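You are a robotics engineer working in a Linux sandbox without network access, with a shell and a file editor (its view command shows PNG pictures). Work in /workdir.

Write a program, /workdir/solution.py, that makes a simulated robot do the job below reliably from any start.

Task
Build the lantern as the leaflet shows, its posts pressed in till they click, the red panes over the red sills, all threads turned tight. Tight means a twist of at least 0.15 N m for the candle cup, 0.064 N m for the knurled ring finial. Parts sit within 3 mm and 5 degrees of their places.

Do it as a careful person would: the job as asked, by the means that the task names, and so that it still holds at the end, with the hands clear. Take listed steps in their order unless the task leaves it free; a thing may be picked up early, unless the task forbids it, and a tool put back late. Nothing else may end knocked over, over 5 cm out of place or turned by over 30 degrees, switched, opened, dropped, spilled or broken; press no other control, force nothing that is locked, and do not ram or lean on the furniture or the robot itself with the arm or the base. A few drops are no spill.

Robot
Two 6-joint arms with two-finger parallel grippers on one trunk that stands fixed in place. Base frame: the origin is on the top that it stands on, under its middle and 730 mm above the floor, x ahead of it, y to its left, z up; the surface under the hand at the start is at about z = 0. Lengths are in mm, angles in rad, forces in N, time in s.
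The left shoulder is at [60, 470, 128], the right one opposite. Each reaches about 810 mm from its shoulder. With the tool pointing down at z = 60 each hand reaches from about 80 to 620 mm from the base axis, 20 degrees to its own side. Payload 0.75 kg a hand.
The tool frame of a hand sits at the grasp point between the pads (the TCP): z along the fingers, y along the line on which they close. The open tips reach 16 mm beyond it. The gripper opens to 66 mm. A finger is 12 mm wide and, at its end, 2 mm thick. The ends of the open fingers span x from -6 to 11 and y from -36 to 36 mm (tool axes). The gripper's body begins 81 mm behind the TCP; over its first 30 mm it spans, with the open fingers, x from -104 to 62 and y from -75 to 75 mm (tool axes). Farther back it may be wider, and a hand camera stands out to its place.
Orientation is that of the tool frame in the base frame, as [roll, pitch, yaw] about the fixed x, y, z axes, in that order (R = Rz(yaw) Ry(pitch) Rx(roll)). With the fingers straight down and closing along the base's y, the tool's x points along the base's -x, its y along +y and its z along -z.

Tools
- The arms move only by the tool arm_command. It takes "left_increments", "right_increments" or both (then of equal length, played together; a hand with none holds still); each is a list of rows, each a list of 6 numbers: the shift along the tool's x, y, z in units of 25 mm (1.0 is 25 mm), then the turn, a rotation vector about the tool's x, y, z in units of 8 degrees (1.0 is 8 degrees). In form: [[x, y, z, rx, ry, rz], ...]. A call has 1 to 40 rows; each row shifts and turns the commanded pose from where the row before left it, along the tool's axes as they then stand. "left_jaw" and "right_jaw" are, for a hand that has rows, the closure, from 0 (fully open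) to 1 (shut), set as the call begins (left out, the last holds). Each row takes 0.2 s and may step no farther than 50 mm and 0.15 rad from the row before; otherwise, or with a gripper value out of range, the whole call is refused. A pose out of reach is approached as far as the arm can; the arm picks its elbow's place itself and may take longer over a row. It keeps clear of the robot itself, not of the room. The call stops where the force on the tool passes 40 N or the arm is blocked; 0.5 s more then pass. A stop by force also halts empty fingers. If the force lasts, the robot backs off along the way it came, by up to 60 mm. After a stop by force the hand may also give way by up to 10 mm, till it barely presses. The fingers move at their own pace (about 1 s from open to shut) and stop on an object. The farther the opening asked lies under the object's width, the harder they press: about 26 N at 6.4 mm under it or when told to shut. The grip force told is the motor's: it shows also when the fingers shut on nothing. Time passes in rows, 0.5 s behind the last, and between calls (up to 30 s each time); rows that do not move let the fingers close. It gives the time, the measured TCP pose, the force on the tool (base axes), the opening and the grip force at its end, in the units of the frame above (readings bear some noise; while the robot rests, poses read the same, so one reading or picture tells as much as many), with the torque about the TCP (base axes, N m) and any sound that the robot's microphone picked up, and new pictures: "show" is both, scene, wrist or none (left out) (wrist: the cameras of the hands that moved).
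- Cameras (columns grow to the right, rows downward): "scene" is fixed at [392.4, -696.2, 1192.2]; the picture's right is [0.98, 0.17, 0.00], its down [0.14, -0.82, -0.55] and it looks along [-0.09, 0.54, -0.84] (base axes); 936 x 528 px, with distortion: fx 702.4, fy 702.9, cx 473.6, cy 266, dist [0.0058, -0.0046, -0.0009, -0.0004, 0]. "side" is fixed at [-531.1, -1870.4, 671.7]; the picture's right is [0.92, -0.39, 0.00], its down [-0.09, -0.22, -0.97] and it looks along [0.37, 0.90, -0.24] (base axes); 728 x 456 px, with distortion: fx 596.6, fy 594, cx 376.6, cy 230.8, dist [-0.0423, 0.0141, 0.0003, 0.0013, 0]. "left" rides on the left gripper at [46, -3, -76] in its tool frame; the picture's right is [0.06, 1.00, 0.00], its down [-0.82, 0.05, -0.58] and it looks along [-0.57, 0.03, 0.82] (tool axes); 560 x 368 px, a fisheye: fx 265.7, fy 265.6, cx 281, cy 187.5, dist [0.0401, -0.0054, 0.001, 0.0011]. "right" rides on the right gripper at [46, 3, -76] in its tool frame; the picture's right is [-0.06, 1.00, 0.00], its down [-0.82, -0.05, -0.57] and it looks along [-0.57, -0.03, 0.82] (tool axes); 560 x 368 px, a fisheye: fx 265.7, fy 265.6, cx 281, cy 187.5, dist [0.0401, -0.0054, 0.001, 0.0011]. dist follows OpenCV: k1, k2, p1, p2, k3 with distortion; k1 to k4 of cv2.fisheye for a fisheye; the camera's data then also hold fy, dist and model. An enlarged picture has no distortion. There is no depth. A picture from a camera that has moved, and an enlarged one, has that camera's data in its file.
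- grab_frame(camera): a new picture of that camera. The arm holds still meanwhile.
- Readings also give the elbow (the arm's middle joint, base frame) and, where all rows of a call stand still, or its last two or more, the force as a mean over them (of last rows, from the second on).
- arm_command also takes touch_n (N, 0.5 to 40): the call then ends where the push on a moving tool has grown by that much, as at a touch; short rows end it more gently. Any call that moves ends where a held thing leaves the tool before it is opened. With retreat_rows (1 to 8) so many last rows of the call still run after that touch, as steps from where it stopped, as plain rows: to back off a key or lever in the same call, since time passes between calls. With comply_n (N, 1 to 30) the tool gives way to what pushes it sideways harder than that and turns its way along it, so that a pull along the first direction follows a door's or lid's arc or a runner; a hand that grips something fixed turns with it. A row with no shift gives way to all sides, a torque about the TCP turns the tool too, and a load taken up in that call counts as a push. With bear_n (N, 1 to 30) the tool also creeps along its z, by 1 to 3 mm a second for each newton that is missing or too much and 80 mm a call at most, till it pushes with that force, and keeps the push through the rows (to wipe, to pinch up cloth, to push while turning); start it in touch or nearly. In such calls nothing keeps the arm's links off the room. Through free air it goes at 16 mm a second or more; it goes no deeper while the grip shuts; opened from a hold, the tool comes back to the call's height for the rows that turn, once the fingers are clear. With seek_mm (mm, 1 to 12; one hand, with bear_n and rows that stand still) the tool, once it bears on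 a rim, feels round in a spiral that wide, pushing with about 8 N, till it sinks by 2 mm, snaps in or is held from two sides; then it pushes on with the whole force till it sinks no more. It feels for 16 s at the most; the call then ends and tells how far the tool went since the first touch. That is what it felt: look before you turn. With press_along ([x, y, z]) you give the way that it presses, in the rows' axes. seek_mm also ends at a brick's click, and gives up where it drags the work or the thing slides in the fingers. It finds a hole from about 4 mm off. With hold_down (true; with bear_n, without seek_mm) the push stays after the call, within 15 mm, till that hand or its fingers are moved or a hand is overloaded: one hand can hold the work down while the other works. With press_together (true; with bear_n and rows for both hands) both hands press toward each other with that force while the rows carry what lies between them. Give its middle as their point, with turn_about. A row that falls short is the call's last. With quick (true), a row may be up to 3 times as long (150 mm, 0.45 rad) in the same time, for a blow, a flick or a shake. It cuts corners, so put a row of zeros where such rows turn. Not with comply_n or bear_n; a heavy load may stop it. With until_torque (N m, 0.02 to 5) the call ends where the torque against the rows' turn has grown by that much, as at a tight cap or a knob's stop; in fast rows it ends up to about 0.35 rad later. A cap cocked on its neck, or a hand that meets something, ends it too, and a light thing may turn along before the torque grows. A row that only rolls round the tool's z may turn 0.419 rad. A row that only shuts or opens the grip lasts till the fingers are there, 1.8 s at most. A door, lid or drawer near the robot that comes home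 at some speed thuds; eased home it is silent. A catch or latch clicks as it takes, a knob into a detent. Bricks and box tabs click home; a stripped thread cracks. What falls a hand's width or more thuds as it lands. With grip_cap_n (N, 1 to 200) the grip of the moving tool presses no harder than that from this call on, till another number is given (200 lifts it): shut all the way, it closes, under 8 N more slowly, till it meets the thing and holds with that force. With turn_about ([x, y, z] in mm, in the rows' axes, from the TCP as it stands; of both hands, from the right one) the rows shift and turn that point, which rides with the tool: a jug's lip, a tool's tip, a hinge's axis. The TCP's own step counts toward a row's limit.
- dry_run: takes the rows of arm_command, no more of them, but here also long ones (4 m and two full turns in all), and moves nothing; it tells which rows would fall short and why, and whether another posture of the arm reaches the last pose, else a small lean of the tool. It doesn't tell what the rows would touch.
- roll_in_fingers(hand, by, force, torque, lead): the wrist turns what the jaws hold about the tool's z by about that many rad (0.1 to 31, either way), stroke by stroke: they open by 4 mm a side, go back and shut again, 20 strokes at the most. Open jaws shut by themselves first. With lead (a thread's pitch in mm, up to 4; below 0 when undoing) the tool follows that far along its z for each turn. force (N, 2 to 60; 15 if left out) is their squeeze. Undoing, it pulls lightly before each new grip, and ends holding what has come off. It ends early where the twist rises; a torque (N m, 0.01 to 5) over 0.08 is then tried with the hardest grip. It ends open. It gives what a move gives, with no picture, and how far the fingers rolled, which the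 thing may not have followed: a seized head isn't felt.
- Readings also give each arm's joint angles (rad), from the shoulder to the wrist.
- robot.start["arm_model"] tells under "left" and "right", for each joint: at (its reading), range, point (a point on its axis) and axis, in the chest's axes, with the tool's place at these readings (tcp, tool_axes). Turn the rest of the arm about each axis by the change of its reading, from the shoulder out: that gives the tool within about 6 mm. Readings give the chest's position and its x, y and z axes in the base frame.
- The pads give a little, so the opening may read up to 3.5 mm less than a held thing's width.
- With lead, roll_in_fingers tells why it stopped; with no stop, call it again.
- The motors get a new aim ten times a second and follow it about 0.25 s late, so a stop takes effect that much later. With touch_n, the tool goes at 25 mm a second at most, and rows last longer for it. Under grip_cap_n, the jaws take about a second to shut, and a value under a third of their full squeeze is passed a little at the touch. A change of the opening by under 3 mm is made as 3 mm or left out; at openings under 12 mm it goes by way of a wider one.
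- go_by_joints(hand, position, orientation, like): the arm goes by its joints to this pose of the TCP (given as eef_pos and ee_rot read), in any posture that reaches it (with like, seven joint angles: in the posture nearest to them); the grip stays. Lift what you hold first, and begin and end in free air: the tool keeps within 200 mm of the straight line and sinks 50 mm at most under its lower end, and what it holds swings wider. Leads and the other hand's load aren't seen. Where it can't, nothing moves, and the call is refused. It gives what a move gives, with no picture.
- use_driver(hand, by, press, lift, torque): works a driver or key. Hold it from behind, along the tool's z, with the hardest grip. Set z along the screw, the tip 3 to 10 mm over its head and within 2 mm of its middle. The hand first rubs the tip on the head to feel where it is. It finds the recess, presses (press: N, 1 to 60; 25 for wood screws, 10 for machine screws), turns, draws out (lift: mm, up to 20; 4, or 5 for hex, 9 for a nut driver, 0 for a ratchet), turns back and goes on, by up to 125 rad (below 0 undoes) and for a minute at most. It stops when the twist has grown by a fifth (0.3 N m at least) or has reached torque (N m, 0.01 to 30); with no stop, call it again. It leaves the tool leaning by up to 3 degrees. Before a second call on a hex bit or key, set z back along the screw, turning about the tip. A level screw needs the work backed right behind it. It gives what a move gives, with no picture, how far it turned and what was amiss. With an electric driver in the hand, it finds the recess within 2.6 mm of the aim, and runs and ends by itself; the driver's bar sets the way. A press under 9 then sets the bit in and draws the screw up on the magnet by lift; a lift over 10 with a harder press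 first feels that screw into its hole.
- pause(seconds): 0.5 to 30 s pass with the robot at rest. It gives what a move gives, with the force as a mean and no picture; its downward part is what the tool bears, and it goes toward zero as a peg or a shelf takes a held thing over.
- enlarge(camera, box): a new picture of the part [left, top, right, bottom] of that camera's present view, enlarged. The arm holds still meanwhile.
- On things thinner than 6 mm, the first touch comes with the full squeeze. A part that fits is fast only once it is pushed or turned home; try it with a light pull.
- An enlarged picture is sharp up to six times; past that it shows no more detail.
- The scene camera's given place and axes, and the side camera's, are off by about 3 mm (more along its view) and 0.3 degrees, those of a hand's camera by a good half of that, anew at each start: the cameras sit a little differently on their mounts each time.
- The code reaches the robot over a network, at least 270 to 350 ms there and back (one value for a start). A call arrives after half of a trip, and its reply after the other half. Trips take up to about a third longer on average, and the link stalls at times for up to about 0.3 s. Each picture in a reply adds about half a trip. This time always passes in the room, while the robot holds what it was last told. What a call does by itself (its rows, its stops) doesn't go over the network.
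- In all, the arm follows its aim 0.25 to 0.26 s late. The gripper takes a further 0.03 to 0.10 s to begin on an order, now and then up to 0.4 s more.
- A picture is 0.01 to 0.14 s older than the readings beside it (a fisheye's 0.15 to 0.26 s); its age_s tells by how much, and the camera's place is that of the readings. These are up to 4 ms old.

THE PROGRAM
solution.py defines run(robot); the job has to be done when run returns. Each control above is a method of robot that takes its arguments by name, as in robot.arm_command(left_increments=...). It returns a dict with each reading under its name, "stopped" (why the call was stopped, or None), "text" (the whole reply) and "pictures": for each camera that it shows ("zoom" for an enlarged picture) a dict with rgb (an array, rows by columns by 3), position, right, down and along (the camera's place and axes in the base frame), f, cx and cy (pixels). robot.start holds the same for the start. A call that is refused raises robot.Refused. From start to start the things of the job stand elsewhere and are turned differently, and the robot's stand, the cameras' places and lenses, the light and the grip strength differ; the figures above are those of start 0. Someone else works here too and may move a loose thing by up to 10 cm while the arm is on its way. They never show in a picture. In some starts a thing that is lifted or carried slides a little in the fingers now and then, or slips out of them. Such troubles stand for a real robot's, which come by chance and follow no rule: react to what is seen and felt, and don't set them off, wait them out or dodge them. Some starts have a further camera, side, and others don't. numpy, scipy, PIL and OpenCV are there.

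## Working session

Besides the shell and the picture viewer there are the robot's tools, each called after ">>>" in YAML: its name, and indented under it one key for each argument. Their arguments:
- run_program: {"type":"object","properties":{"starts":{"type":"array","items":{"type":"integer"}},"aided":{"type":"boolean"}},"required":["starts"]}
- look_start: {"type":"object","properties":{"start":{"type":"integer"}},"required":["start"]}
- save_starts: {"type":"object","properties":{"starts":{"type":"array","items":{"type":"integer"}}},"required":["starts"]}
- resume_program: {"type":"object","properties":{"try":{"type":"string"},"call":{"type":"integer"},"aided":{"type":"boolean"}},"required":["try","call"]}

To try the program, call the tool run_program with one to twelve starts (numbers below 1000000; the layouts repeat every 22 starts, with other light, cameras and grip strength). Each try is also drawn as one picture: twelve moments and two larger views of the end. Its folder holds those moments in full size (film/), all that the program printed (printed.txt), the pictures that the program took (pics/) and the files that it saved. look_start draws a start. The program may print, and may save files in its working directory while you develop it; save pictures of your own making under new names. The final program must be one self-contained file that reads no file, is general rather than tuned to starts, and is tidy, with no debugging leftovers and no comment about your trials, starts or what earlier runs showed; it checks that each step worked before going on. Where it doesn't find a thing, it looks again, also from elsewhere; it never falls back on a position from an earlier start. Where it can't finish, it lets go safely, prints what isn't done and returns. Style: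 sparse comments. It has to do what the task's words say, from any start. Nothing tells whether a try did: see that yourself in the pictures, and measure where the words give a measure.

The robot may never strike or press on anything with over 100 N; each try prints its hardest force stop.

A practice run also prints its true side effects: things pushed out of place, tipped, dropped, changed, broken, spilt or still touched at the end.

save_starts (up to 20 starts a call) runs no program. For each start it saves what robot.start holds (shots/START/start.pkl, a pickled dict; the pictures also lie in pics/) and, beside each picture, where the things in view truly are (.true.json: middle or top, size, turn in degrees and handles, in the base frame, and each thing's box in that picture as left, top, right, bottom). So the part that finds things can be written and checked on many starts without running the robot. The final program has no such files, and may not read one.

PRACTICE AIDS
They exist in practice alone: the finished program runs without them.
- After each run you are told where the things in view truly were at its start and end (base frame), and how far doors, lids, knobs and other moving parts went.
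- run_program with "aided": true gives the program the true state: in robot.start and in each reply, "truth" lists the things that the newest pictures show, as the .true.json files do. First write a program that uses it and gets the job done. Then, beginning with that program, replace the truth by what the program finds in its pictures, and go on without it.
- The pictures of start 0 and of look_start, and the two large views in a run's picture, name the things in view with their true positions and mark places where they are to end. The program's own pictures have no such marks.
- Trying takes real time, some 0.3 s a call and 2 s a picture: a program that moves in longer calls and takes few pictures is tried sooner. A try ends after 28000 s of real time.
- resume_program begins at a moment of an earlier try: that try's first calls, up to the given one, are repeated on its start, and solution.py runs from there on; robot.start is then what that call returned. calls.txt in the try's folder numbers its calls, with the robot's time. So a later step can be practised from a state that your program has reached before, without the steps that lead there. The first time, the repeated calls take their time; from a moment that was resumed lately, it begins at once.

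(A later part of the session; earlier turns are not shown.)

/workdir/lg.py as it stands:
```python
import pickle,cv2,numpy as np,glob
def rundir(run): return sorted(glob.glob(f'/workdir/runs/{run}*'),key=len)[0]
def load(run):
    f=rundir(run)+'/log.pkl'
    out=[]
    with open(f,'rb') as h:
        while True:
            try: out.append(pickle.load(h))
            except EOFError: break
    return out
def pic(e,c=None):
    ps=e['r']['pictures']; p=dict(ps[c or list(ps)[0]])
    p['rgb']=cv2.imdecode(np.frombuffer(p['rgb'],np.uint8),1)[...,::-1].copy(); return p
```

```bash
cd /workdir && cat src/d_parts.py src/e_arm.py
```

```text
# ---------------------------------------------------------------- the kit's parts (mm)

BOARD_TOP = 10.0
POST_CIRCLE, SOCKET_FLOOR, SOCKET_TOP, SILL_TOP, STUD_TOP = 68.0, 8.0, 21.0, 24.0, 16.4
SILL_CIRCLE = POST_CIRCLE * np.cos(30 * DEG)
POST_FOOT, POST_LENGTH, POST_SHOULDER = 10.0, 125.0, 116.0
PANE_HALF, PANE_HEIGHT = 29.0, 100.0
DOME_PLATE, DOME_NECK, DOME_STUD = 7.0, 85.0, 93.0
CUP_FOOT, RING_SEAT, DOME_SEAT = 8.8, 126.4, 128.2
POST_HOLES = [(x, y) for y in (165, 225, 285) for x in (-50, -115)]
PANE_SLOTS = [(x, y) for y in (-200, -290) for x in (60, -15, -90)]
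POST_RACK, PANE_RACK = (-82.5, 225, 57.5, 85, 12), (-15, -245, 95, 85, 20)


def board_shape():
    s = Shape(0.95)
    s.prism(rectangle(165, 410, -BOARD_TOP), rectangle(165, 410), 0.5, 0, 0.2)
    s.loop(rectangle(161, 406))
    for x, y, dx, dy, h in (POST_RACK, PANE_RACK):
        s.prism(rectangle(dx, dy) + [x, y, 0], rectangle(dx, dy, h) + [x, y, 0], 1, 0.5, 0.3)
    return s.done(500)


def base_shape():
    s = Shape()
    s.prism(polygon(89.5, 6), polygon(89.5, 6, 4), 1, 0, 0.4)
    s.prism(polygon(83.2, 6, 4), polygon(83.2, 6, SOCKET_FLOOR), 0.4, 0, 0)
    for k in range(6):
        at = polar(POST_CIRCLE, k * 60 * DEG)
        corners = [polygon(r, 6, z, 30 * DEG, at) for r in (13.36, 8.24) for z in (SOCKET_FLOOR, SOCKET_TOP)]
        s.loop(corners[1])
        s.loop(corners[3], 1.5)
        for j in range(6):
            s.solid(np.vstack([c[[j - 1, j]] for c in corners]))
            s.line(corners[0][j], corners[1][j], 0.4)
        T = pose(rz((k * 60 + 30) * DEG)) @ shift(EX * SILL_CIRCLE)
        s.prism(apply(T, rectangle(4.85, 22.4, SOCKET_FLOOR)), apply(T, rectangle(4.85, 22.4, SILL_TOP)), 1, 0, 0)
    s.wall([(3, SOCKET_FLOOR), (3, STUD_TOP - 1)])
    s.circle(2, STUD_TOP)
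    return s.done(500)


def post_shape():
    s = Shape()
    s.prism(polygon(7.9, 6, 0, 30 * DEG), polygon(7.9, 6, 12, 30 * DEG), 0, 0.5, 0.5)
    s.wall([(10.5, 12), (10.5, 13.5)], 0)
    s.circle(10.5, 13.5, 1.5)
    s.wall([(4.6, 13.5), (4.6, 110)], 0)
    s.wall([(3, POST_SHOULDER), (3, 121)])
    s.wall([(3, 121), (0.8, POST_LENGTH)])
    for k in range(6):
        T = pose(rz((k * 60 + 30) * DEG))

        def pair(x, y, z):
            return [apply(T @ pose(rz(-side * 30 * DEG)), [x, side * y, z]) for side in (-1, 1)]
        low, high, top = pair(9.18, 1.56, 13.5), pair(9.18, 1.56, 109.6), pair(9.2, 2.95, POST_SHOULDER)
        ridge, tip = apply(T, [[9.67, 0, 13.5], [9.67, 0, POST_SHOULDER]]), apply(T, [5.9, 0, POST_SHOULDER])
        s.solid(np.vstack([low, high, top, ridge, tip, pair(4.6, 1.56, 13.5), pair(4.6, 1.56, 109.6)]))
        s.line(*ridge, 0.5)
        for a, b, c in zip(low, high, top):
            s.line(a, b)
            s.line(b, c)
        s.loop([ridge[1], top[0], tip, top[1]], 1.5)
    return s.done()


def pane_shape():
    s = Shape(0.87)
    s.prism(rectangle(1, PANE_HALF), rectangle(1, PANE_HALF, PANE_HEIGHT), 1, 1, 1)
    return s.done()


def ring_shape():
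    s = Shape()
    for k in range(6):
        at = polar(POST_CIRCLE, k * 60 * DEG)
        s.wall([(9.8, 0), (9.8, 9)], 0.5, at=at)
        s.circle(3.75, 9, 2, at)
        T = pose(rz((k * 60 + 30) * DEG))
        s.solid(apply(T, [[x, y * x * 0.577, z] for x in (53.25, 64.6) for y in (-1, 1) for z in (0, 9)]))
        for z, weight in ((9, 1), (0, 0.4)):
            arc = polar(9.8, (k * 60 + np.linspace(-85, 85, 14)) * DEG, z) + at
            for a, b in zip(arc[:-1], arc[1:]):
                s.line(a, b, weight)
            for x in (53.25, 64.6):
                s.line(apply(T, [x, -25, z]), apply(T, [x, 25, z]), weight)
    return s.done()


def dome_shape():
    s = Shape()
    s.prism(polygon(74, 6, DOME_PLATE), polygon(74, 6, 9.6), 1, 0, 0.7)
    s.wall([(47, 9.6), (49.6, 20), (51, 29), (47.7, 38), (41.3, 48), (27.2, 58), (14.3, 65.5)], 0.6)
    s.wall([(11.9, 68), (11.9, DOME_NECK)])
    s.wall([(3, DOME_NECK), (3, DOME_STUD - 1)])
    for r, z, weight in ((47.3, 9.6, 0.4), (38.85, 50.4, 0.6), (14.3, 65.5, 0.6), (11.9, 68, 0.6),
                         (11.9, DOME_NECK, 1.5), (2, DOME_STUD, 1.5)):
        s.circle(r, z, weight)
    return s.done()


def cup_shape():
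    s = Shape()
    for r, z, weight in ((22.5, 30, 1.5), (20.1, 30, 1.5), (21.55, 12, 0.7), (11, 0, 0.4)):
        s.circle(r, z, weight)
    s.wall([(21.55, 12), (21.55, 28)], 0.7, solid=False)
    s.wall([(11, 0), (11, 12)], 0.5)
    s.wall([(21.55, 12), (21.55, 14)], 0)
    corners = [polygon(r, 12, z) for r in (21.7, 20.7) for z in (12, 30)]
    for j in range(12):
        s.solid(np.vstack([c[[j - 1, j]] for c in corners]))
    return s.done()


def candle_shape(body=1.0):
    s = Shape()
    s.wall([(18, 2), (18, 44.5)], body)
    s.wall([(16, 0), (18, 2)], 0)
    s.wall([(18, 44.5), (16.5, 45.7)], 0)
    for r, z, weight in ((17.8, 45, 1), (18, 2, 0.5), (16, 0, 0.7)):
        s.circle(r, z, weight * body)
    s.tube([EZ * 46.5, EZ * 52], 0.7, 1 - body)
    return s.done()


def finial_shape(loop_weight=1.0):
    s = Shape(0.9)
    s.wall([(12, 0), (12, 12.85)])
    s.wall([(12, 12.85), (4, 16)], 0)
    for r, z in ((12, 0), (12, 12.85), (4, 0)):
        s.circle(r, z)
    a = np.linspace(-60, 240, 25) * DEG
    loop = np.c_[11.75 * np.cos(a), 0 * a, 27.6 + 11.75 * np.sin(a)]
    s.tube(loop, 2.4, loop_weight)
    for ends in zip(loop[:-3:3], loop[3::3]):
        s.solid(np.vstack([p + 1.6 * np.r_[np.eye(3), -np.eye(3)] for p in ends]))
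    return s.done()


BOARD, BASE, POST, PANE, RING = board_shape(), base_shape(), post_shape(), pane_shape(), ring_shape()
DOME, CUP, CANDLE, FINIAL = dome_shape(), cup_shape(), candle_shape(), finial_shape()
WICK, KNURL = candle_shape(0), finial_shape(0)


# ---------------------------------------------------------------- the arms

JAW, FINGER_TIP, PAD = 66.0, 16.0, np.array([2.5, 0, 11.0])
JOINT_LOW = np.array([-2.6, -0.9, 0.5, -2.3, 0.25, -2.9])
JOINT_HIGH = np.array([2.6, 1.33, 2.65, 2.3, 2.1, 2.9])
JOINT_PLAY = np.array([[0, 3], [-1, 13], [-3, 10], [0, 3], [0, 5], [0, 5]]) * 1e-3  # middle and half width
JOINT_JITTER = np.array([1.2, 2.5, 2.5, 2, 2.5, 3]) * 1e-3
JOINT_GIVE = 1 / np.array([100, 265, 260, 40, 120, 20]) * 1e-3  # rad per N mm
SUBSETS = grid(*[(0, 1)] * 6)


def finger_shape(side):
    s = Shape()
    cuts = [[(x, side * (0.075 * (FINGER_TIP - z) + y), z) for x in xs for y in (0, thick)] for z, xs, thick in (
        (FINGER_TIP, (-3.5, 8.5), 2), (-30, (-17, 18), 17), (-40, (-20, 21), 20), (-45, (-22, 26), 20),
        (-53, (-24, 27.5), 20), (-62, (-22, 22), 20), (-82, (-18, 20), 20))]
    s.solid(np.vstack(cuts[:3]))
    s.solid(np.vstack(cuts[2:]))
    return s.done()


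def blocks_shape(spacing, *blocks):
    s = Shape()
    for block in blocks:
        s.solid(grid(*block) if len(block) == 3 else block)
    return s.done(spacing)


FINGERS = finger_shape(1), finger_shape(-1)
PALM = blocks_shape(18, ((-27, 27), (-78, 78), (-110, -79)), ((27, 63), (-12, 12), (-96, -66)),
                    ((-105, -27), (-32, 32), (-136, -81)), ((-36, 30), (-36, 36), (-232, -110)))
FOREARM = blocks_shape(40, ((-30, 30), (-42, 42), (-25, 300)))
UPPER_ARM = blocks_shape(45, np.vstack([rectangle(28, 38, 60), grid((-84, 30), (-40, 40), (265, 330))]))
ARM_SHAPES = [UPPER_ARM, FOREARM, PALM, *FINGERS]


class Chain:
    """Kinematics of one arm: waist, shoulder, elbow and a wrist of three joints."""

    def __init__(self, model, chest):
        self.shoulder, elbow, wrist = apply(chest, np.array(model['point'])[[1, 3, 5]])
        self.upper, self.fore = norm(elbow - self.shoulder), norm(wrist - elbow)
        self.hand = norm(apply(chest, model['tcp']) - wrist)

    def frames(self, q):
        waist = rz(q[..., 0])
        upper = pose(waist @ ry(q[..., 1]), self.shoulder)
        fore = upper @ pose(ry(q[..., 2]), EZ * self.upper)
        wrist = pose(rz(q[..., 3]) @ ry(q[..., 4]) @ rz(q[..., 5]), EZ * self.fore)
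        return upper, fore, fore @ wrist @ shift(EZ * self.hand)

    def fk(self, q):
        return self.frames(q)[2]

    def ik(self, T):
        d = T[..., :3, 3] - self.hand * T[..., :3, 2] - self.shoulder
        a, b, c = self.upper, self.fore, norm(d)
        bend = np.arccos(np.clip((c * c - a * a - b * b) / (2 * a * b), -1, 1))
        lift = np.arccos(d[..., 2] / c) - np.arctan2(b * np.sin(bend), a + b * np.cos(bend))
        W = (rz(heading(d)) @ ry(lift + bend)).swapaxes(-1, -2) @ T[..., :3, :3]
        return np.stack([heading(d), lift, bend, heading(W[..., 2]), np.arccos(np.clip(W[..., 2, 2], -1, 1)),
                         np.arctan2(W[..., 2, 1], -W[..., 2, 0])], -1)


def within_limits(q, slack=0.0):
    return ((q > JOINT_LOW - slack) & (q < JOINT_HIGH + slack)).all(-1)


class Arm:
    """One arm. It learns where it truly is from its camera, and how far its joints trail their aims."""

    ERRORS = np.array([0.03, 0.015, 0.015, 0.05, 0.02, 0.06, 7, 7, 1.5, 2, 2, 2, 0.004, 0.004, 0.004])

    def __init__(self, robot, name, heard):
        self.robot, self.name, start = robot, name, robot.start
        self.chain = Chain(start['arm_model'][name], pose(np.array(start['chest axes']).T, start['chest position']))
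        self.foot, self.heard = shift(self.chain.shoulder * [1, 1, 0]), heard
        self.read(start)
        self.aim, self.play, self.play_doubt = self.q.copy(), JOINT_PLAY.copy(), np.eye(2) * np.full((6, 1, 1), 0.003 ** 2)
        self.lens = View(start['pictures'][name])
        self.mount = inv(self.chain.fk(self.q)) @ self.lens.T
        self.held, self.hold, self.first_hold, self.hold_doubt, self.least_opening = None, None, None, None, 0.0
        self.forget()

    def forget(self):
        self.errors, self.doubt, self.sightings, self.bias = np.zeros(15), np.diag(self.ERRORS ** 2), [], np.eye(4)

    def read(self, reply):
        self.reply = reply
        self.heard.update((reply.get('heard') or '').replace(',', ' ').split())
        T = pose(Rotation.from_euler('xyz', reply[self.name + '_ee_rot']).as_matrix(), reply[self.name + '_eef_pos'])
        self.q, self.opening = self.chain.ik(T), reply[self.name + '_grip_width']

    def frames(self, q=None):
        q = self.q if q is None else q
        return [self.bias @ shift(self.errors[6:9]) @ T for T in self.chain.frames(q + self.errors[:6])]

    def tool(self, q=None):
        return self.frames(q)[2]

    def solve(self, T):
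        return self.chain.ik(inv(self.bias @ shift(self.errors[6:9])) @ T) - self.errors[:6]

    def jacobian(self, point=PAD):
        return gap(self.tool() @ shift(point), self.tool(self.q + 1e-5 * np.eye(6)) @ shift(point)).T / 1e-5

    def parts(self, q=None, opening=None):
        upper, fore, tool = self.frames(q)
        half = EY * (self.opening if opening is None else opening) / 2
        return list(zip(ARM_SHAPES, (upper, fore, tool, tool @ shift(half), tool @ shift(-half))))

    def bulk(self, q=None):
        return self.parts(q) + ([(self.held.shape, self.tool(q) @ self.hold)] if self.held else [])

    def camera_on_tool(self):
        return pose(rot(self.errors[12:]), self.errors[9:12]) @ self.mount

    def camera_tool(self, q, errors):
        """The tool's pose as it would follow from its camera's, for a set of errors."""
        T = shift(errors[..., 6:9]) @ self.chain.fk(q + errors[..., :6])
        return T @ pose(rot(errors[..., 12:]), errors[..., 9:12])

    def slopes(self, q):
        T = self.camera_tool(q, self.errors)
        nudged = self.camera_tool(q[..., None, :], self.errors + 1e-5 * np.eye(15))
        return T, gap(T[..., None, :, :], nudged).swapaxes(-1, -2) / 1e-5

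    def spread(self):
        """How far the camera may be from where it is thought to be."""
        J = self.slopes(self.q)[1]
        return np.sqrt(np.diag(J @ self.doubt @ J.T) + np.repeat([1.2, 0.005], 3) ** 2)

    def learn(self, camera, info):
        """Takes in a measured pose of the camera."""
        cov = np.linalg.inv(info + np.diag(np.repeat([50, 0.3], 3) ** -2.0)) + np.diag(np.repeat([0.5, 0.002], 3) ** 2)
        alike = [s for s in self.sightings if np.abs(s[0] - self.q).max() < 0.08]
        self.sightings = [s for s in self.sightings if all(s is not a for a in alike[1:])]
        self.sightings.append((self.q, camera @ inv(self.mount), np.linalg.inv(cov)))
        q, seen, W = (np.array(v) for v in zip(*self.sightings))
        for _ in range(4):
            T, J = self.slopes(q)
            e = gap(T, seen)
            trust = 1 / (1 + np.einsum('ni,nij,nj->n', e, W, e) / 30)
            JW = J.swapaxes(1, 2) @ W * trust[:, None, None]
            self.doubt = np.linalg.inv((JW @ J).sum(0) + np.diag(self.ERRORS ** -2))
            self.errors = self.errors + self.doubt @ ((JW @ e[..., None]).sum(0)[:, 0] - self.errors / self.ERRORS ** 2)
        self.bias = camera @ inv(self.camera_tool(self.q, self.errors) @ self.mount)

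    def steps(self, path, pace):
        """A path of joint angles, from here on, cut into even steps of about pace millimetres."""
        path = np.vstack([self.q, path])
        fine = np.vstack([path[:1]] + [np.linspace(a, b, 9)[1:] for a, b in zip(path[:-1], path[1:])])
        T = self.chain.fk(fine)
        d = gap(T[:-1], T[1:])
        size = np.max([norm(d[:, :3]), 300 * norm(d[:, 3:]), 200 * np.abs(np.diff(fine, axis=0)).max(1)], 0)
        along = np.r_[0, np.cumsum(size + 1e-9)]
        at = np.linspace(0, along[-1], int(along[-1] / pace) + 2)
        return np.stack([np.interp(at, along, v) for v in fine.T], 1)

    def send(self, aims, jaw=None, **options):
        """Gives the arm a row of aims."""
        aims = [*aims, aims[-1], aims[-1]]
        if jaw is not None:
            options[self.name + '_jaw'] = float(np.clip(1 - jaw / JAW, 0, 1))
        while aims:
            turn = self.chain.fk(np.array([self.aim, aims[0]]))
            d = gap(*turn)
            count = int(max(norm(d[:3]) / 45, norm(d[3:]) / 0.14)) + 1
            aims[:1] = np.linspace(self.aim, aims[0], count + 1)[1:]
            T = self.chain.fk(np.array([self.aim] + aims[:40]))
            D = inv(T[:-1]) @ T[1:]
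            rows = np.c_[D[:, :3, 3] / 25, rotvec(D[:, :3, :3]) / (8 * DEG)]
            fits = (norm(rows[:, :3]) < 1.9) & (norm(rows[:, 3:]) * 8 * DEG < 0.145)
            count = len(rows) if fits.all() else int(np.argmin(fits))
            self.read(self.robot.arm_command(**{self.name + '_increments': rows[:count].tolist()}, **options))
            self.aim, aims = aims[count - 1], aims[count:]
            if self.reply['stopped']:
                self.aim = self.q.copy()
                raise Trouble('the %s arm was %s' % (self.name, self.reply['stopped']))
            if 'out of reach' in self.reply['text']:
                wish, self.aim = self.aim, np.clip(self.aim, *(self.q + self.lead(self.q, way) for way in (-1, 1)))
                if np.abs(wish - self.aim).max() > 0.08:
                    raise Trouble('the %s arm fell short' % self.name)
            if self.held and self.opening < self.least_opening:
                raise Trouble('the %s slipped' % self.held.name)

    def lead(self, q, way):
        """How far each aim has to lie ahead of its joint to move it one way (1) or the other (-1)."""
        reach = norm((self.chain.fk(q)[..., :3, 3] - self.chain.shoulder)[..., :2])
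        weight = np.multiply.outer(np.maximum(reach - 280, 0), [0, 4e-5, 0, 0, 0, 0])
        return self.play[:, 0] - weight + way * (self.play[:, 1] + weight)

    def learn_play(self, before, way):
        gone = self.q - before
        miss = self.aim - self.q - self.lead(self.q, way)
        stuck = way * gone < 0.001
        miss = np.clip(miss + 0.002 * way * stuck, -0.03, 0.03)
        drift = np.minimum(0.0004 + 0.02 * np.abs(gone).max(), 0.005)
        P = self.play_doubt + np.diag([drift, 0.25 * drift]) ** 2
        h = np.c_[np.ones(6), way] * ((np.abs(way) == 1) & (~stuck | (way * miss > 0)))[:, None]
        Ph = np.einsum('jab,jb->ja', P, h)
        gain = Ph / ((Ph * h).sum(1) + JOINT_JITTER ** 2)[:, None]
        self.play = np.maximum(self.play + gain * miss[:, None], [-1, 0.001])
        self.play_doubt = P - gain[:, :, None] * Ph[:, None, :]

    def follow(self, path, pace=26, push=None, free=True, **options):
        """Moves along a path of joint angles, each aim led by its joint's play; push is a force to end with."""
        Q, before, ways = self.steps(path, pace), self.q, [np.zeros(6)]
        for step in np.diff(Q, axis=0):
            ways.append(np.clip(ways[-1] + step / 0.002, -1, 1))
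        aims = Q + self.lead(Q, np.array(ways[1:2] + ways[1:]))
        if push is not None:
            load = JOINT_GIVE * (push @ self.jacobian()[:3])
            load += self.lead(Q[-1], np.clip(load / 0.004, -1, 1))
            aims = np.vstack([aims, np.linspace(aims[-1], Q[-1] + load, int(norm(push) / 3) + 2)[1:]])
        self.send(aims, **options)
        if free and push is None:
            self.learn_play(before, ways[-1])

    def nudge(self, change, learn=True):
        """Turns some joints a little, while the aims of the others rest within their play."""
        before, way = self.q, np.sign(change)
        taut = before + self.lead(before, 0.6 * way)
        self.send(np.linspace(taut, before + change + self.lead(before, way), int(np.abs(change).max() / 0.008) + 3))
        if learn:
            self.learn_play(before, np.where(np.abs(self.q - before) > 0.005, np.sign(self.q - before), way))

    def settle(self, T, point=PAD, above=0.0, within=(0.7, 1.8, 0.7 * DEG), tries=7):
        """Creeps up on pose T, by as few joints as will do; within: across, in height, in angle at a point of the tool.

        With above, it stays that much higher, at a place from which the shoulder alone lowers it through T."""
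        for attempt in range(tries):
            J, W = self.jacobian(point), np.diag(1 / np.repeat(within, (2, 1, 3)))
            e = gap(self.tool() @ shift(point), T @ shift(point))
            if above:
                W[:2, 2] = -J[:2, 1] / J[2, 1] / within[0]
                e = e + J[:, 1] / J[2, 1] * above
            A, e = W @ J * SUBSETS[:, None], W @ e
            changes = np.linalg.pinv(A) @ e * SUBSETS
            left = norm(np.einsum('sij,sj->si', A, changes) - e) ** 2 + 0.5 * ((A * JOINT_JITTER) ** 2).sum((1, 2))
            change = changes[left.argmin()]
            if np.abs(e).max() < 1 or not change.any():
                return
            self.nudge(change / max(np.abs(change).max() / 0.1, 1))

    def dip(self, depth):
        """Lowers the tool by the shoulder alone, so that it keeps its place across."""
        self.nudge(np.eye(6)[1] * depth / -self.jacobian(self.hold[:3, 3])[2, 1], learn=False)

    def line(self, T):
        """Joint angles along the straight way to pose T."""
        here = self.tool()
        d = gap(here, T)
        count = int(max(norm(d[:3]) / 10, norm(d[3:]) / 0.05)) + 1
        Q = self.solve(moved(here, np.linspace(0, 1, count + 1)[1:, None] * d))
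        if not within_limits(Q, 0.12).all() or np.abs(np.diff(np.vstack([self.q, Q]), axis=0)).max() > 0.6:
            raise Trouble('the %s arm cannot reach there' % self.name)
        return Q

    def slide(self, T, pace=12, **options):
        self.follow(self.line(T), pace, **options)

    def grip(self, opening, force=200):
        self.send([self.aim], jaw=opening, grip_cap_n=force)
```

```bash
cd /workdir && cat t18.py; echo ------; cat devtools.py; echo -----; cat exp12.py; echo ----; cat exp16.py; echo ----; cat mk.sh; cat rec.py
```

```text
from t16 import *
KINDS={'post':POSTS,'pane':PANES,'cup':CUPS,'candle':CANDLES,'ring':RINGS,'dome':DOMES,'finial':FINIALS}
def pairs(run):
    L=open(rundir(run)+'/log.txt').read().split('\n'); V=views(run); E={e['n']:e['r'].get('truth') for e in load(run)}; used=set()
    num=lambda l:int(l[1:l.index(']')]); first=next((num(l) for l in L if 'CHECKPOINT' in l or '> take' in l),0)
    G=[(i,num(l),l.split('guesses ')[1]) for i,l in enumerate(L) if ' guesses ' in l and '/' in l and num(l) in V]
    def parse(g): m=re.search(r'([\d.]+)/[\d.]+(\[.*?\])',g); return float(m[1]),np.array(eval(m[2]),float)
    for i,l in enumerate(L):
        if '> confirm' in l:
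            name=' '.join(l.split()[4:]); last=max(n for k,n,g in G if k<i and not V[n].zoom)
            A=[(parse(g),n) for k,n,g in G if k<i and n>last and re.match(name+r' \d',g) and n not in used]
            B=[(parse(g),n) for k,n,g in G if i<k<i+8 and re.match(name+r' \d',g) and V[n].zoom]
            if not(A and B): continue
            a=max(A,key=lambda a:a[0][0]); b=B[0]; used|={a[1],b[1]}; short=name.split()[-1]
            tr=E[b[1]] or (truth(int(run.split('start')[1])) if b[1]<=first else None)
            if tr is None: continue
            yield short,V[a[1]],V[b[1]],a[0][1],[t for t in tr if t['name'].endswith(short) or short=='pane' in t['name']]
if __name__=='__main__':
  for run in sys.argv[1:]:
    for name,va,vb,at,tr in pairs(run):
        j,th=job_at(vb,KINDS[name]); t0=time.time()
        F=[j.guesses(v,th,j.resting_poses(v,th,[at],30),8) for v in (va,vb)]
        if not all(F): print(run,name,'nofits'); continue
        m,T,f,g=j.agreed(th,*F); c=apply(T,th.shape.middle); t=min(tr,key=lambda t:norm(c-t['centre'])) if tr else None
        e=c-t['centre'] if t else np.full(3,999)
        print('%-6s %s %s %d/%d m %.2f (%.2f %.2f) %.2f/%.2f %.2f/%.2f'%(name,'T' if norm(e)<20 else '?' if not t else 'F',run.replace('_start','/'),va.n,vb.n,m,F[0][0].merit,F[1][0].merit,f.proof,f.score,g.proof,g.score),*((e.round().astype(int),'tilt %d/%d'%(np.arccos(T[2,2])/DEG,t.get('tilt',0))) if norm(e)<20 else (c.round().astype(int),)),flush=True)
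------

# ======================================================================== DEV
import resource, time, pickle, base64, zlib, sys, traceback, io
np.set_printoptions(precision=2,suppress=True,linewidth=220)
LOG=open('log.txt','w'); REC=[None]; STATE=None; T0=time.time()
def log(*a):
    print('[%d]'%(REC[0]._n if REC[0] else -1),*a,file=LOG,flush=True)
def fmt(d): return np.round(np.r_[d[:3],d[3:]/DEG],1)
_look=Bench.look
def look(self,arm,points=None,marks=None):
    T0=arm.tool(); v=_look(self,arm,points,marks)
    log('  look',arm.name,'zoom' if points is not None else '','%.2f/%.2f'%(LASTFIT[0].score,LASTFIT[0].proof),'' if v.placed else 'UNPLACED','corr',fmt(gap(T0,arm.tool())),'sd',fmt(np.sqrt(np.diag(carry(v.cov,np.eye(4),shift(T0[:3,3]))))))
    v.log[1]=v.T; return v
Bench.look=look
NAMES={id(v):k for k,v in list(globals().items()) if isinstance(v,(Shape,Kind))}
NAMES[id(FINGERS[0])]='FINGERS[0]'; NAMES[id(FINGERS[1])]='FINGERS[1]'
LASTFIT=[None]; FITS=[]; QUIET=[]; VIEWS=[]
_fit=Fit.__init__
def fit_init(self,view,things,*a,**k):
    _fit(self,view,things,*a,**k); views=[view]; LASTFIT[0]=self
    if len(things)==1 and hasattr(views[0],'n') and not QUIET and sys._getframe(2).f_code.co_name!='look':
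        log('    fit',NAMES[id(things[0][0])],'score %.2f/%.2f n %d'%(self.score,self.proof,self.count),'x',fmt(self.x),'sd',fmt(np.sqrt(np.diag(self.cov))))
        FITS.append((views[-1].n,views[-1].T,NAMES[id(things[0][0])],self.T,self.score))
Fit.__init__=fit_init
def trace(cls,*names):
    for name in names:
        def wrap_(f,name=name):
            def g(self,*a,**k):
                t=time.process_time(); log('>',name,*[getattr(x,'name','') for x in a])
                try: return f(self,*a,**k)
                except Trouble as e: log('! trouble in',name,e); raise
                finally:
                    if time.process_time()-t>8: log('<',name,'cpu %.1f'%(time.process_time()-t))
            return g
        if hasattr(cls,name): setattr(cls,name,wrap_(getattr(cls,name)))
trace(Bench,'travel','vantage'); trace(Hands,'take','bring','let_go','line_up','insert','lower','lay_out','set_down')
_settle=Arm.settle
def settle(self,T,point=PAD,*a,**k):
    n=REC[0]._n; r=_settle(self,T,point,*a,**k)
    log('   settle','calls',REC[0]._n-n,'left',fmt(gap(T@shift(point),self.tool()@shift(point)))); return r
Arm.settle=settle
_read=Arm.read
def read(self,reply):
    _read(self,reply)
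    if reply.get('stopped') or reply.get('heard'): log('   !!',self.name,'stopped:',reply.get('stopped'),'heard:',reply.get('heard'))
Arm.read=read
_fw=fit_widely
def fit_widely(*a): LASTFIT[0]=_fw(*a); return LASTFIT[0]
_watch=Hands.watch
def watch(self,arm,seat):
    T=_watch(self,arm,seat); R=seat.poses[0][:3,:3] if arm.held.kind is PANES else np.eye(3); e=seat.error(T); P=carry(arm.hold_doubt,T,pose(R,T[:3,3]))
    log('  SEEN',arm.held.name,fmt(np.r_[e[:3]@R,e[3:]@R]),'+-',np.sqrt(np.diag(P))[:3].round(1),'from',(unit(T[:3,3]-self.other(arm).lens.T[:3,3])@R).round(1),'F',np.round(arm.reply[arm.name+'_contact_force']))
    return T
Hands.watch=watch
def logged(cls,name,show):
    f=getattr(cls,name)
    def g(self,*a,**k):
        r=f(self,*a,**k); log('  ='+name,*show(self,r,*a)); return r
    setattr(cls,name,g)
trace(Job,'verify','sight_in','recover_part','face_wick','press_home','bear_down','screw_down','mount','sort_panes','sort_sills','ready_finial','ready_cup','track')
trace(Hands,'approach','hand_over','put_aside','free','withdraw'); trace(Finder,'search','confirm'); trace(Spanner,'tighten')
logged(Job,'sight_in',lambda s,r,t,seat,*a:(t.name,r,t.T is not None and fmt(seat.error(t.T))))
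logged(Spanner,'measure',lambda s,r,*a:('%.2f'%r,))
logged(CupSpanner,'feel',lambda s,r,*a:('%.2f'%r,))
logged(Arm,'grip',lambda s,r,*a:(s.name,a,s.opening))
logged(Job,'redness',lambda s,r,*a:(r,))
logged(Job,'track',lambda s,r,*a:(fmt(gap(s.things[0].T@pose(rz(30*DEG)),s.base.T)),))
logged(Hands,'take',lambda s,r,t,arm,G,w:(t.name,arm.name,'lean %.0f'%(np.arccos(np.clip(-G[2,2],-1,1))/DEG),'w',arm.opening,'hold',fmt(gap(inv(G),arm.hold))))
logged(Spanner,'swing',lambda s,r,*a:('%.2f'%(s.arm.reply[s.arm.name+'_torque']+np.cross((s.arm.tool()[:3,3]-s.thing.centre)/1000,s.arm.reply[s.arm.name+'_contact_force']))[2],'w',s.arm.opening,np.round(s.arm.reply[s.arm.name+'_contact_force'])))
logged(CupSpanner,'stroke',lambda s,r,h:(r,'%.1f'%(s.yaws[0]-s.yaw),'lean %.0f'%(s.lean/DEG),'%.2f'%(s.idle(s.yaw)+s.TWIST)))
logged(FinialSpanner,'stroke',lambda s,r,h:(r,'%.1f'%(s.yaws[0]-s.yaw),'lean %.0f'%(s.lean/DEG),'%d'%s.closing))
_lh=FinialSpanner.loop_heading
def loop_heading(s):
    QUIET.append(1); r=_lh(s); QUIET.pop(); log('  =lag','%.2f'%wrap((s.headings or [r])[-1]-r,np.pi)); return r
FinialSpanner.loop_heading=loop_heading
logged(Hands,'enters',lambda s,r,a,seat:(a.held.name,r))
def short(r): return [l for l in r['text'].split('\n') if not l.startswith(('right','chest','left','clock'))]
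_pic=Bench.picture
def picture(self,arm,points=None):
    v=_pic(self,arm,points); v.n=REC[0]._n; v.log=[v.n,v.T,[(NAMES[id(s)],U,m) for s,U,m in v.blockers],[(t.name,NAMES[id(t.shape)],t.T,t.firm,t.placed) for t in self.standing()]]; VIEWS.append(v.log); return v
Bench.picture=picture
_g=Finder.guesses
def guesses(self,view,thing,*a):
    QUIET.append(1); r=_g(self,view,thing,*a); QUIET.pop()
    log('   guesses',thing.name,' '.join('%.2f/%.2f%s'%(f.proof,f.score,np.round(apply(f.T,thing.shape.middle)).astype(int).tolist()) for f in r[:2]))
    if r: FITS.append((view.n,view.T,NAMES[id(thing.shape)],r[0].T,r[0].score))
    return r
Finder.guesses=guesses
CLASSES={c.__name__:c for c in (Job,Arm,Chain,View,Thing,Seat)}
class Saver(pickle.Pickler):
    def persistent_id(self,o):
        if isinstance(o,Recorder): return 'REC[0]'
        if isinstance(o,(Shape,Kind)): return NAMES[id(o)]
        if isinstance(o,type) and o.__name__ in CLASSES: return o.__name__
        if isinstance(o,np.ndarray) and o.dtype==np.uint8 and o.size>9999: return 'None'
class Loader(pickle.Unpickler):
    def persistent_load(self,name): return eval(name)
def checkpoint(job,label):
    b=io.BytesIO(); Saver(b,2).dump(job); n=REC[0]._n
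    open('cp_%d.txt'%n,'w').write(base64.b64encode(zlib.compress(b.getvalue())).decode()); log('CHECKPOINT',label,'cpu %.0f'%time.process_time(),'real %.0f'%(time.time()-T0),'rss',resource.getrusage(0).ru_maxrss//1024)
    pickle.dump((VIEWS,FITS),open('fits.pkl','wb'))
def restore(): return Loader(io.BytesIO(zlib.decompress(base64.b64decode(STATE[1])))).load()
def run(robot):
    robot=Recorder(robot); REC[0]=robot
    if STATE: robot._n=STATE[0]
    try: body(robot)
    except Exception: traceback.print_exc(file=LOG); LOG.flush(); print(traceback.format_exc()[-300:])
    pickle.dump((VIEWS,FITS),open('fits.pkl','wb')); log('cpu',time.process_time())
-----

STOP=99; LIMIT=14000
_sills=Job.sort_sills
Job.sort_sills=lambda s:_sills(s) if s.first_red is None else None
_mount=Job.mount; MIS=[]
def mount(s,*a):
    try: return _mount(s,*a)
    except Trouble as e: MIS.append('%d:%s'%(REC[0]._n,str(e).replace('the ',''))); raise
Job.mount=mount
def body(robot):
    failed=[]
    if STATE: j=restore()
    else:
        j=Job(robot); j.done=0; j.prepare()
        for t in j.loose: log('FOUND',t.name,None if t.T is None else (t.centre.round(),round(np.arccos(np.clip(t.T[2,2],-1,1))/DEG)))
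        checkpoint(j,'survey')
    try:
        for k,step in enumerate(j.steps()):
            if j.done<=k<STOP:
                if step[0]=='candle' and failed: continue
                log('STEP',k,step[0])
                try: j.persist(j.mount,*step)
                except Trouble as e:
                    failed.append(step[0]); log('FAILED',step[0],e); j.stand_back()
                    if len(failed)>1 or step[0] in ('post','crown ring','dome'): break
                j.done=k+1; checkpoint(j,step[0])
        j.stand_back()
    finally: print('FAILED' if failed else 'OK',failed,j.done,'; '.join(MIS))
----

STOP=99; LIMIT=6000
_sills=Job.sort_sills
Job.sort_sills=lambda s:_sills(s) if s.first_red is None else None
_mount=Job.mount; MIS=[]; DROP=[]
def mount(s,*a):
    try: return _mount(s,*a)
    except Trouble as e: MIS.append('%d:%s'%(REC[0]._n,str(e).replace('the ','')[:40])); raise
Job.mount=mount
def tell(name):
    r=REC[0].grab_frame(camera='scene')
    log('TRUTH',[(t['name'],np.round(t['centre']).tolist(),t.get('tilt')) for t in r.get('truth',[]) if name in t['name']])
_fetch=Job.fetch
def fetch(s,parts,seat):
    _fetch(s,parts,seat)
    if DROP:
        DROP.pop(); arm=s.holder(); far=s.rng.choice([0,25,60]); name=arm.held.name.split()[-1]
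        way=unit((seat.poses[0][:3,3]-arm.held.centre)*[1,1,0]+polar(60,s.rng.uniform(0,7)))
        T=shift(way*(far+4)+EZ*far*.6)@arm.tool()
        if s.clearance(arm,arm.solve(T))[0]<3: T=shift(EZ*far*.6+way*4)@arm.tool()
        with suppress(Trouble): arm.slide(T)
        log('DROP',arm.held.name,far,arm.held.centre.round())
        arm.grip(spare(arm.opening,10))
        try: arm.grip(0)
        finally: tell(name)
Job.fetch=fetch
def body(robot):
    failed=[]
    if STATE: j=restore()
    else:
        j=Job(robot); j.done=0; j.loose=[]; j.ready_finial=j.ready_cup=dict; j.prepare(); j.rng=np.random.default_rng(int(abs(robot.start['left_eef_pos'][0])*10))
        checkpoint(j,'survey')
    try:
        for k,step in enumerate(j.steps()):
            if j.done<=k<14 and k>1:
                log('STEP',k,step[0])
                DROP[:]=[1]*(k in (4,6,7,9,11,12,13))
                try: j.persist(j.mount,*step,tries=5)
                except Trouble as e:
                    failed.append(step[0]); log('FAILED',step[0],e); j.stand_back()
                    if len(failed)>1 or step[0] in ('post','crown ring','dome'): break
                j.done=k+1; checkpoint(j,step[0])
        j.stand_back()
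    finally: print('FAILED' if failed else 'OK',failed,j.done,'; '.join(MIS))
----
#!/bin/bash
# mk.sh EXP [RUN CALL]
cat src/*.py rec.py devtools.py $1 > solution.py
if [ -n "$2" ]; then echo "STATE=($3,'$(cat runs/$2/cp_$3.txt)')" >> solution.py; fi
python -c "import ast;ast.parse(open('solution.py').read())"

LAST=[None]
class Recorder:
    def __init__(self, robot):
        import pickle
        self._r=robot; self.start=robot.start; self.Refused=robot.Refused; self._n=0; self._p=pickle
        self._f=open('log.pkl','wb'); self._dump('start',{},robot.start,0); self.note=None
    def _dump(self,name,kw,r,dt):
        r=dict(r)
        if r.get('pictures'):
            r['pictures']={c:{**p,'rgb':cv2.imencode('.jpg',np.ascontiguousarray(p['rgb'][...,::-1]),[cv2.IMWRITE_JPEG_QUALITY,97,cv2.IMWRITE_JPEG_SAMPLING_FACTOR,cv2.IMWRITE_JPEG_SAMPLING_FACTOR_444])[1].tobytes()} for c,p in r['pictures'].items()}
        self._p.dump(dict(n=self._n,name=name,kw=kw,r=r,dt=dt,note=getattr(self,'note',None) if self._n else None),self._f); self._f.flush()
    def __getattr__(self,name):
        if name=='note': return None
        f=getattr(self._r,name)
        def g(**kw):
            t=time.time()
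            if t-T0>LIMIT: raise TimeoutError('time')
            r=f(**kw); self._n+=1; LAST[0]=r; self._dump(name,kw,r,time.time()-t); return r
        return g
```

```bash
cd /workdir && cat sim.py | head -120; echo -----; cat dev.py | head -80; cat lv.sh; cat ed.py; ls runs 2>/dev/null | tail -5; ls
```

```text
"""kinematic dry run of the whole job, with perfect sight"""
from dev import *
def state(i):
    j=Job(Fake(start_of(i))); B=true_board(i); j.things=kit_at(B)+j.loose; j.base=j.things[1]; th=truth(i); rng=np.random.default_rng(i)
    for thing,name in zip(j.loose,('dome','ring','candle','cup','finial')):
        tr=[t for t in th if t['name'].endswith(name)]; kind=thing.kind
        if tr: t=tr[0]; c=np.array(t['centre']); R=rz(t['yaw']*DEG if name!='candle' else (wrap(t['yaw']+45,180)-45)*DEG)@rx(t.get('tilt',0)*DEG)
        else: c=apply(B,[rng.uniform(-220,-110),rng.uniform(-140,120),12]); R=rz(rng.uniform(0,7))@rx(103*DEG)
        if name=='ring': R=B[:3,:3]@rz(30*DEG)
        T=pose(R,c-R@kind.shape.middle); T[2,3]=max(j.ground(c),3*(name=='dome'))-(kind.shape.corners@R[2]).min(); thing.T=T
    j.base.placed=True; j.first_red=0
    for k,t in enumerate(j.things[8:14]): t.name=['red pane','brass pane'][k>2]
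    return j
class Refused(Exception): pass
Fake.Refused=Refused
def follow(self,path,pace=26,push=None,jaw=None,**k):
    self.q=np.array(path[-1]); self.opening=self.opening if jaw is None else jaw
    if push is not None: self.heard.add('snap')
    return True
def settle(self,T,point=PAD,above=0,**k): self.q=self.solve(shift(EZ*above)@T); return True
def grip(self,o,f=200): self.opening=o if o else W[0]-1.5 if sys._getframe(1).f_code.co_name!='press_home' else 5
def dip(self,d): self.q=self.solve(shift(-EZ*d)@self.tool())
Arm.follow,Arm.settle,Arm.grip,Arm.dip=follow,settle,grip,dip; W=[0]; OUT=[]
class F:
    def __init__(s,T): s.T=T; s.score=s.proof=.9; s.count=99; s.placed=s.sound=True
Bench.look=lambda s,*a,**k:F(np.eye(4)); Hands.refit=lambda s,t,*a,**k:F(t.T); Hands.inspect=lambda s,arm,m=None:setattr(arm,'hold_doubt',s.slip(arm,1 if arm.opening<5 else .1)+covariance(np.repeat([1.2,.005],3)))
def look(s,arm,*a,**k): return F(arm.tool()@arm.mount)
def gauge(s,arm,view,noise):
    P=arm.hold_doubt; arm.hold_doubt=P@np.linalg.solve(P+noise,noise); OUT[-1]+='.'; return True
Bench.look=look; Hands.gauge=gauge; Job.sight_in=lambda s,t,seat,*a:(setattr(t,'T',seat.nearest(t.T)),1)[1]
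Job.track=Job.face_wick=Job.sort_sills=lambda s,*a:None
_take=Hands.take
def take(s,t,arm,G,w): W[0]=w; OUT.append('%s%d%s'%(arm.name[0],round(np.arccos(np.clip(-G[2,2],-1,1))/DEG),'e'*(w in(58,28.4)))); _take(s,t,arm,G,w)
Hands.take=take
def tighten(sp): OUT.append('(%s%d/%.1f)'%(sp.arm.name[0],round(sp.lean/DEG),np.ptp(sp.yaws))); sp.swing(sp.yaws[-1]); sp.job.withdraw(sp.arm); return sp.thing.kind is CUPS or close(sp)
def close(sp): sp.take_stance(sp.STEP); OUT.append('(%s%d'%(sp.arm.name[0],round(sp.lean/DEG))); sp.wrench(); OUT.append('%s)'%gap(sp.tools(sp.yaw,sp.lean),sp.arm.tool())[:3].round(1)); sp.job.withdraw(sp.arm); return True
Spanner.tighten=tighten; CupSpanner.twist=lambda s,*a:0
_lg=Hands.let_go
def let_go(s,arm,seat):
    if arm.held.kind is PANES: OUT.append('v%d'%((arm.tool()@arm.hold)[2,3]-33.8))
    if not seat.final: OUT.append('@%s'%np.round(np.r_[(arm.tool()@arm.hold)[:3,3],(arm.tool()@arm.hold)[2,2]]))
    return _lg(s,arm,seat)
Hands.let_go=let_go
if __name__=='__main__':
  for i in map(int,sys.argv[1:]):
    j=state(i); OUT.clear(); t0=time.time()
    try:
        j.sockets=j.post_seats(); j.ready_finial(); j.ready_cup(); OUT.append('%.0fs'%(time.time()-t0))
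        for step in j.steps(): OUT.append('|'); j.mount(*step)
        for a in j.arms: j.park(a)
    except Trouble as e:
        import traceback; OUT.append('TROUBLE %s %s'%(e,[f.name for f in traceback.extract_tb(e.__traceback__)][1:]))
    print('%2d'%i,' '.join(OUT).replace(' | ','|'),'%.0fs'%(time.time()-t0),flush=True)
-----
import glob,sys,json,pickle,time
from scipy import optimize,ndimage
for _f in sorted(glob.glob('/workdir/src/*.py')): exec(compile(open(_f).read(),_f,'exec'))
from lg import *; from mont import *
np.set_printoptions(precision=2,suppress=True,linewidth=200)
def draw(view,things,others=(),k=1,crop=False,step=3,col=(255,255,0)):
    im=np.ascontiguousarray(view.rgb[...,::-1]); im=cv2.resize(im,None,fx=k,fy=k,interpolation=cv2.INTER_CUBIC); A=[]
    for s,T in things:
        P,D,w=outline(view,s,T,list(things)+list(others),step)
        if not len(P): continue
        uv=(view.project(P)+.5)*k-.5; A.append(uv)
        for p in uv: cv2.circle(im,(int(p[0]*16),int(p[1]*16)),8,col,-1,cv2.LINE_AA,4)
    if crop and A:
        A=np.vstack(A); lo=np.maximum(A.min(0)-25,0).astype(int); hi=(A.max(0)+25).astype(int); im=im[lo[1]:hi[1],lo[0]:hi[0]]
    return im
def shapefit(make,p0,obs,free,iters=((6,2),(4,1.3),(3,.8),(3,.7)),psig=2.0,others=None):
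    """obs: list of [view,T,sigma6]; joint fit of shape parameters and one pose a view"""
    p=dict(p0); n=len(free)
    for reach,width in iters:
        sh=make(**p); shs=[make(**{**p,k:p[k]+.05}) for k in free]; rows=[]
        for i,o in enumerate(obs):
            v,T,sg=o[:3]; eye=apply(inv(T),v.T[:3,3]); P,D,w=outline(v,sh,T,o[3] if len(o)>3 else (),4)
            S=sh.segments(eye); Po=apply(inv(T),P); A=S[:,:3]; d=S[:,3:6]-A
            t=np.clip(((Po[:,None]-A)*d).sum(2)/np.maximum((d*d).sum(1),1e-9),0,1); e=np.linalg.norm(A+t[...,None]*d-Po[:,None],axis=2)+(S[:,6]<=0)*9; ix=e.argmin(1); t=t[np.arange(len(ix)),ix][:,None]
            uv,al,no=normals(v,P,D); J=np.zeros((len(P),n+6*len(obs)))
            for j,s2 in enumerate(shs):
                S2=s2.segments(eye)[ix]; J[:,j]=((v.project(apply(T,S2[:,:3]*(1-t)+S2[:,3:6]*t))-uv)*no).sum(1)/.05
            F=Fit.__new__(Fit); F.frame=shift(T[:3,3]); F.x=np.zeros(6)
            J[:,n+6*i:n+6*i+6]=F.slopes(v,P,no); rows.append((J,w)+edge_candidates(v,uv,al,no,reach))
        J,w,off,cl=(np.concatenate(v) for v in zip(*rows)); dx=np.zeros(J.shape[1]); sig=np.r_[[psig]*n,np.concatenate([np.maximum(o[2],1e-6) for o in obs])]
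        for s in np.geomspace(width,.55*width,7):
            near=cl*np.exp(-.5*((off-(J@dx)[:,None])/s)**2)+1e-12; fo=near.sum(1); k=w*fo/(fo+.12)/(s*s*12)
            H=(J*k[:,None]).T@J+np.diag(sig**-2.); dx=np.linalg.solve(H,(k*(near*off).sum(1)/fo)@J)
        for j,k in enumerate(free): p[k]+=dx[j]
        for i,o in enumerate(obs): o[1]=moved(o[1],dx[n+6*i:n+6*i+6])
    sd=np.sqrt(np.diag(np.linalg.inv(H)))
    print(' '.join(f'{k}={p[k]:.2f}({sd[j]:.2f})' for j,k in enumerate(free)),'inl',(fo>.2).mean().round(2))
    return p
def truth(i):
    T={}
    for f in glob.glob(f'/workdir/shots/{i%22}/pics/*.true.json'):
        for t in json.load(open(f))['things']: T[(t['name'],tuple(t['centre']))]=t
    return list(T.values())
def true_board(i):
    th=truth(i); r=[t for t in th if t['name']=='crown ring'][0]; a=(r['yaw']+90)*DEG; B=pose(rz(a),np.array(r['centre'])+rz(a)@[-78,-178,-5]); B[2,3]=10
    for _ in range(2):
        P=[];Q=[]
        for t in th:
            if 'post' in t['name']: c=np.array(POST_HOLES)
            elif 'pane' in t['name']: c=np.array(PANE_SLOTS)+[-0.6,0]
            else: continue
            l=apply(inv(B),t['centre'])[:2]; P.append(c[np.linalg.norm(c-l,axis=1).argmin()]); Q.append(t['centre'][:2])
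        P=np.array(P,float);Q=np.array(Q); p=P-P.mean(0); q=Q-Q.mean(0); a=np.arctan2((p[:,0]*q[:,1]-p[:,1]*q[:,0]).sum(),(p*q).sum())
        B=pose(rz(a),np.r_[Q.mean(0)-rz(a)[:2,:2]@P.mean(0),10])
    return B
def rd(r,h): return pose(Rotation.from_euler('xyz',r[h+'_ee_rot']).as_matrix(),r[h+'_eef_pos'])

class Fake:
    def __init__(self,start): self.start=start
def start_of(i): return pickle.load(open(f'/workdir/shots/{i%22}/start.pkl','rb'))
def restore(run,n):
    import io,zlib,base64
    class L(pickle.Unpickler):
        def persistent_load(s,name): return None if name=='REC[0]' else eval(name)
    return L(io.BytesIO(zlib.decompress(base64.b64decode(open(rundir(run)+'/cp_%d.txt'%n).read())))).load()
def why(j,arm,q,opening,but):
    out=[]
    obs=[(t.name,t.shape,t.T) for t in j.standing(but)]+[('room',ROOM,j.things[0].T),('mast',MAST,np.eye(4))]+[('ped',PEDESTAL,a.foot) for a in j.arms]
    for pn,(s,T) in zip(('up','fore','palm','f1','f2'),arm.parts(q,opening)):
        for name,sh,U in obs:
            if name=='ped' and pn in('up','fore'): continue
            out.append((round(float(sh.distance(apply(inv(U)@T,s.points),80).min()),1),pn,name))
    return sorted(out)[:2]
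#!/bin/bash
# lv.sh RUN a b [pattern]
d=$(ls -d runs/$1* | head -1)
awk -v a=$2 -v b=$3 'match($0,/^\[[0-9]+\]/){n=substr($0,2,RLENGTH-2)+0} n>=a&&n<=b' $d/log.txt | grep -E "${4:-.}" | grep -v "> travel" | sed -E 's/ sd \[.*//; s/  +/ /g; s/\[ /[/g; s/\. / /g; s/\.\]/]/g' | cut -c1-170
def sub(p,*pairs):
    s=open(p).read()
    for a,b in pairs:
        assert s.count(a)==1,(p,a,s.count(a)); s=s.replace(a,b)
    open(p,'w').write(s)
def between(p,a,b,new):
    s=open(p).read(); i=s.index(a); j=s.index(b,i) if b else len(s); open(p,'w').write(s[:i]+new+s[j:])
025_start5
025_start6
025_start7
025_start8
025_start9
aims.py
b1.py
b2.py
b3.py
b4.py
b5.py
b6.py
b7.py
b8.py
cal1.py
cal2.py
cal3.py
cal4.py
cal5.py
cal6.py
cal7.py
calls.py
chk.py
cl.py
crop.py
dev.py
devtools.py
dist.py
ed.py
exp1.py
exp10.py
exp11.py
exp12.py
exp13.py
exp14.py
exp15.py
exp16.py
exp2.py
exp3.py
exp4.py
exp5.py
exp6.py
exp7.py
exp8.py
exp9.py
lg.py
log.txt
lv.sh
m_base.py
m_fin.py
m_fin2.py
m_fin3.py
m_parts.py
m_parts2.py
mem.py
mk.sh
mont.py
o1.txt
o2.txt
old
pics
rec.py
rp.py
runs
runv.py
shots
sim.py
solution.py
src
st.py
start0
sw.py
t1.py
t10.py
t11.py
t12.py
t13.py
t14.py
t15.py
t16.py
t17.py
t18.py
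t2.py
t3.py
t4.py
t5.py
t6.py
t7.py
t8.py
t9.py
tab.py
tm.py
v
```

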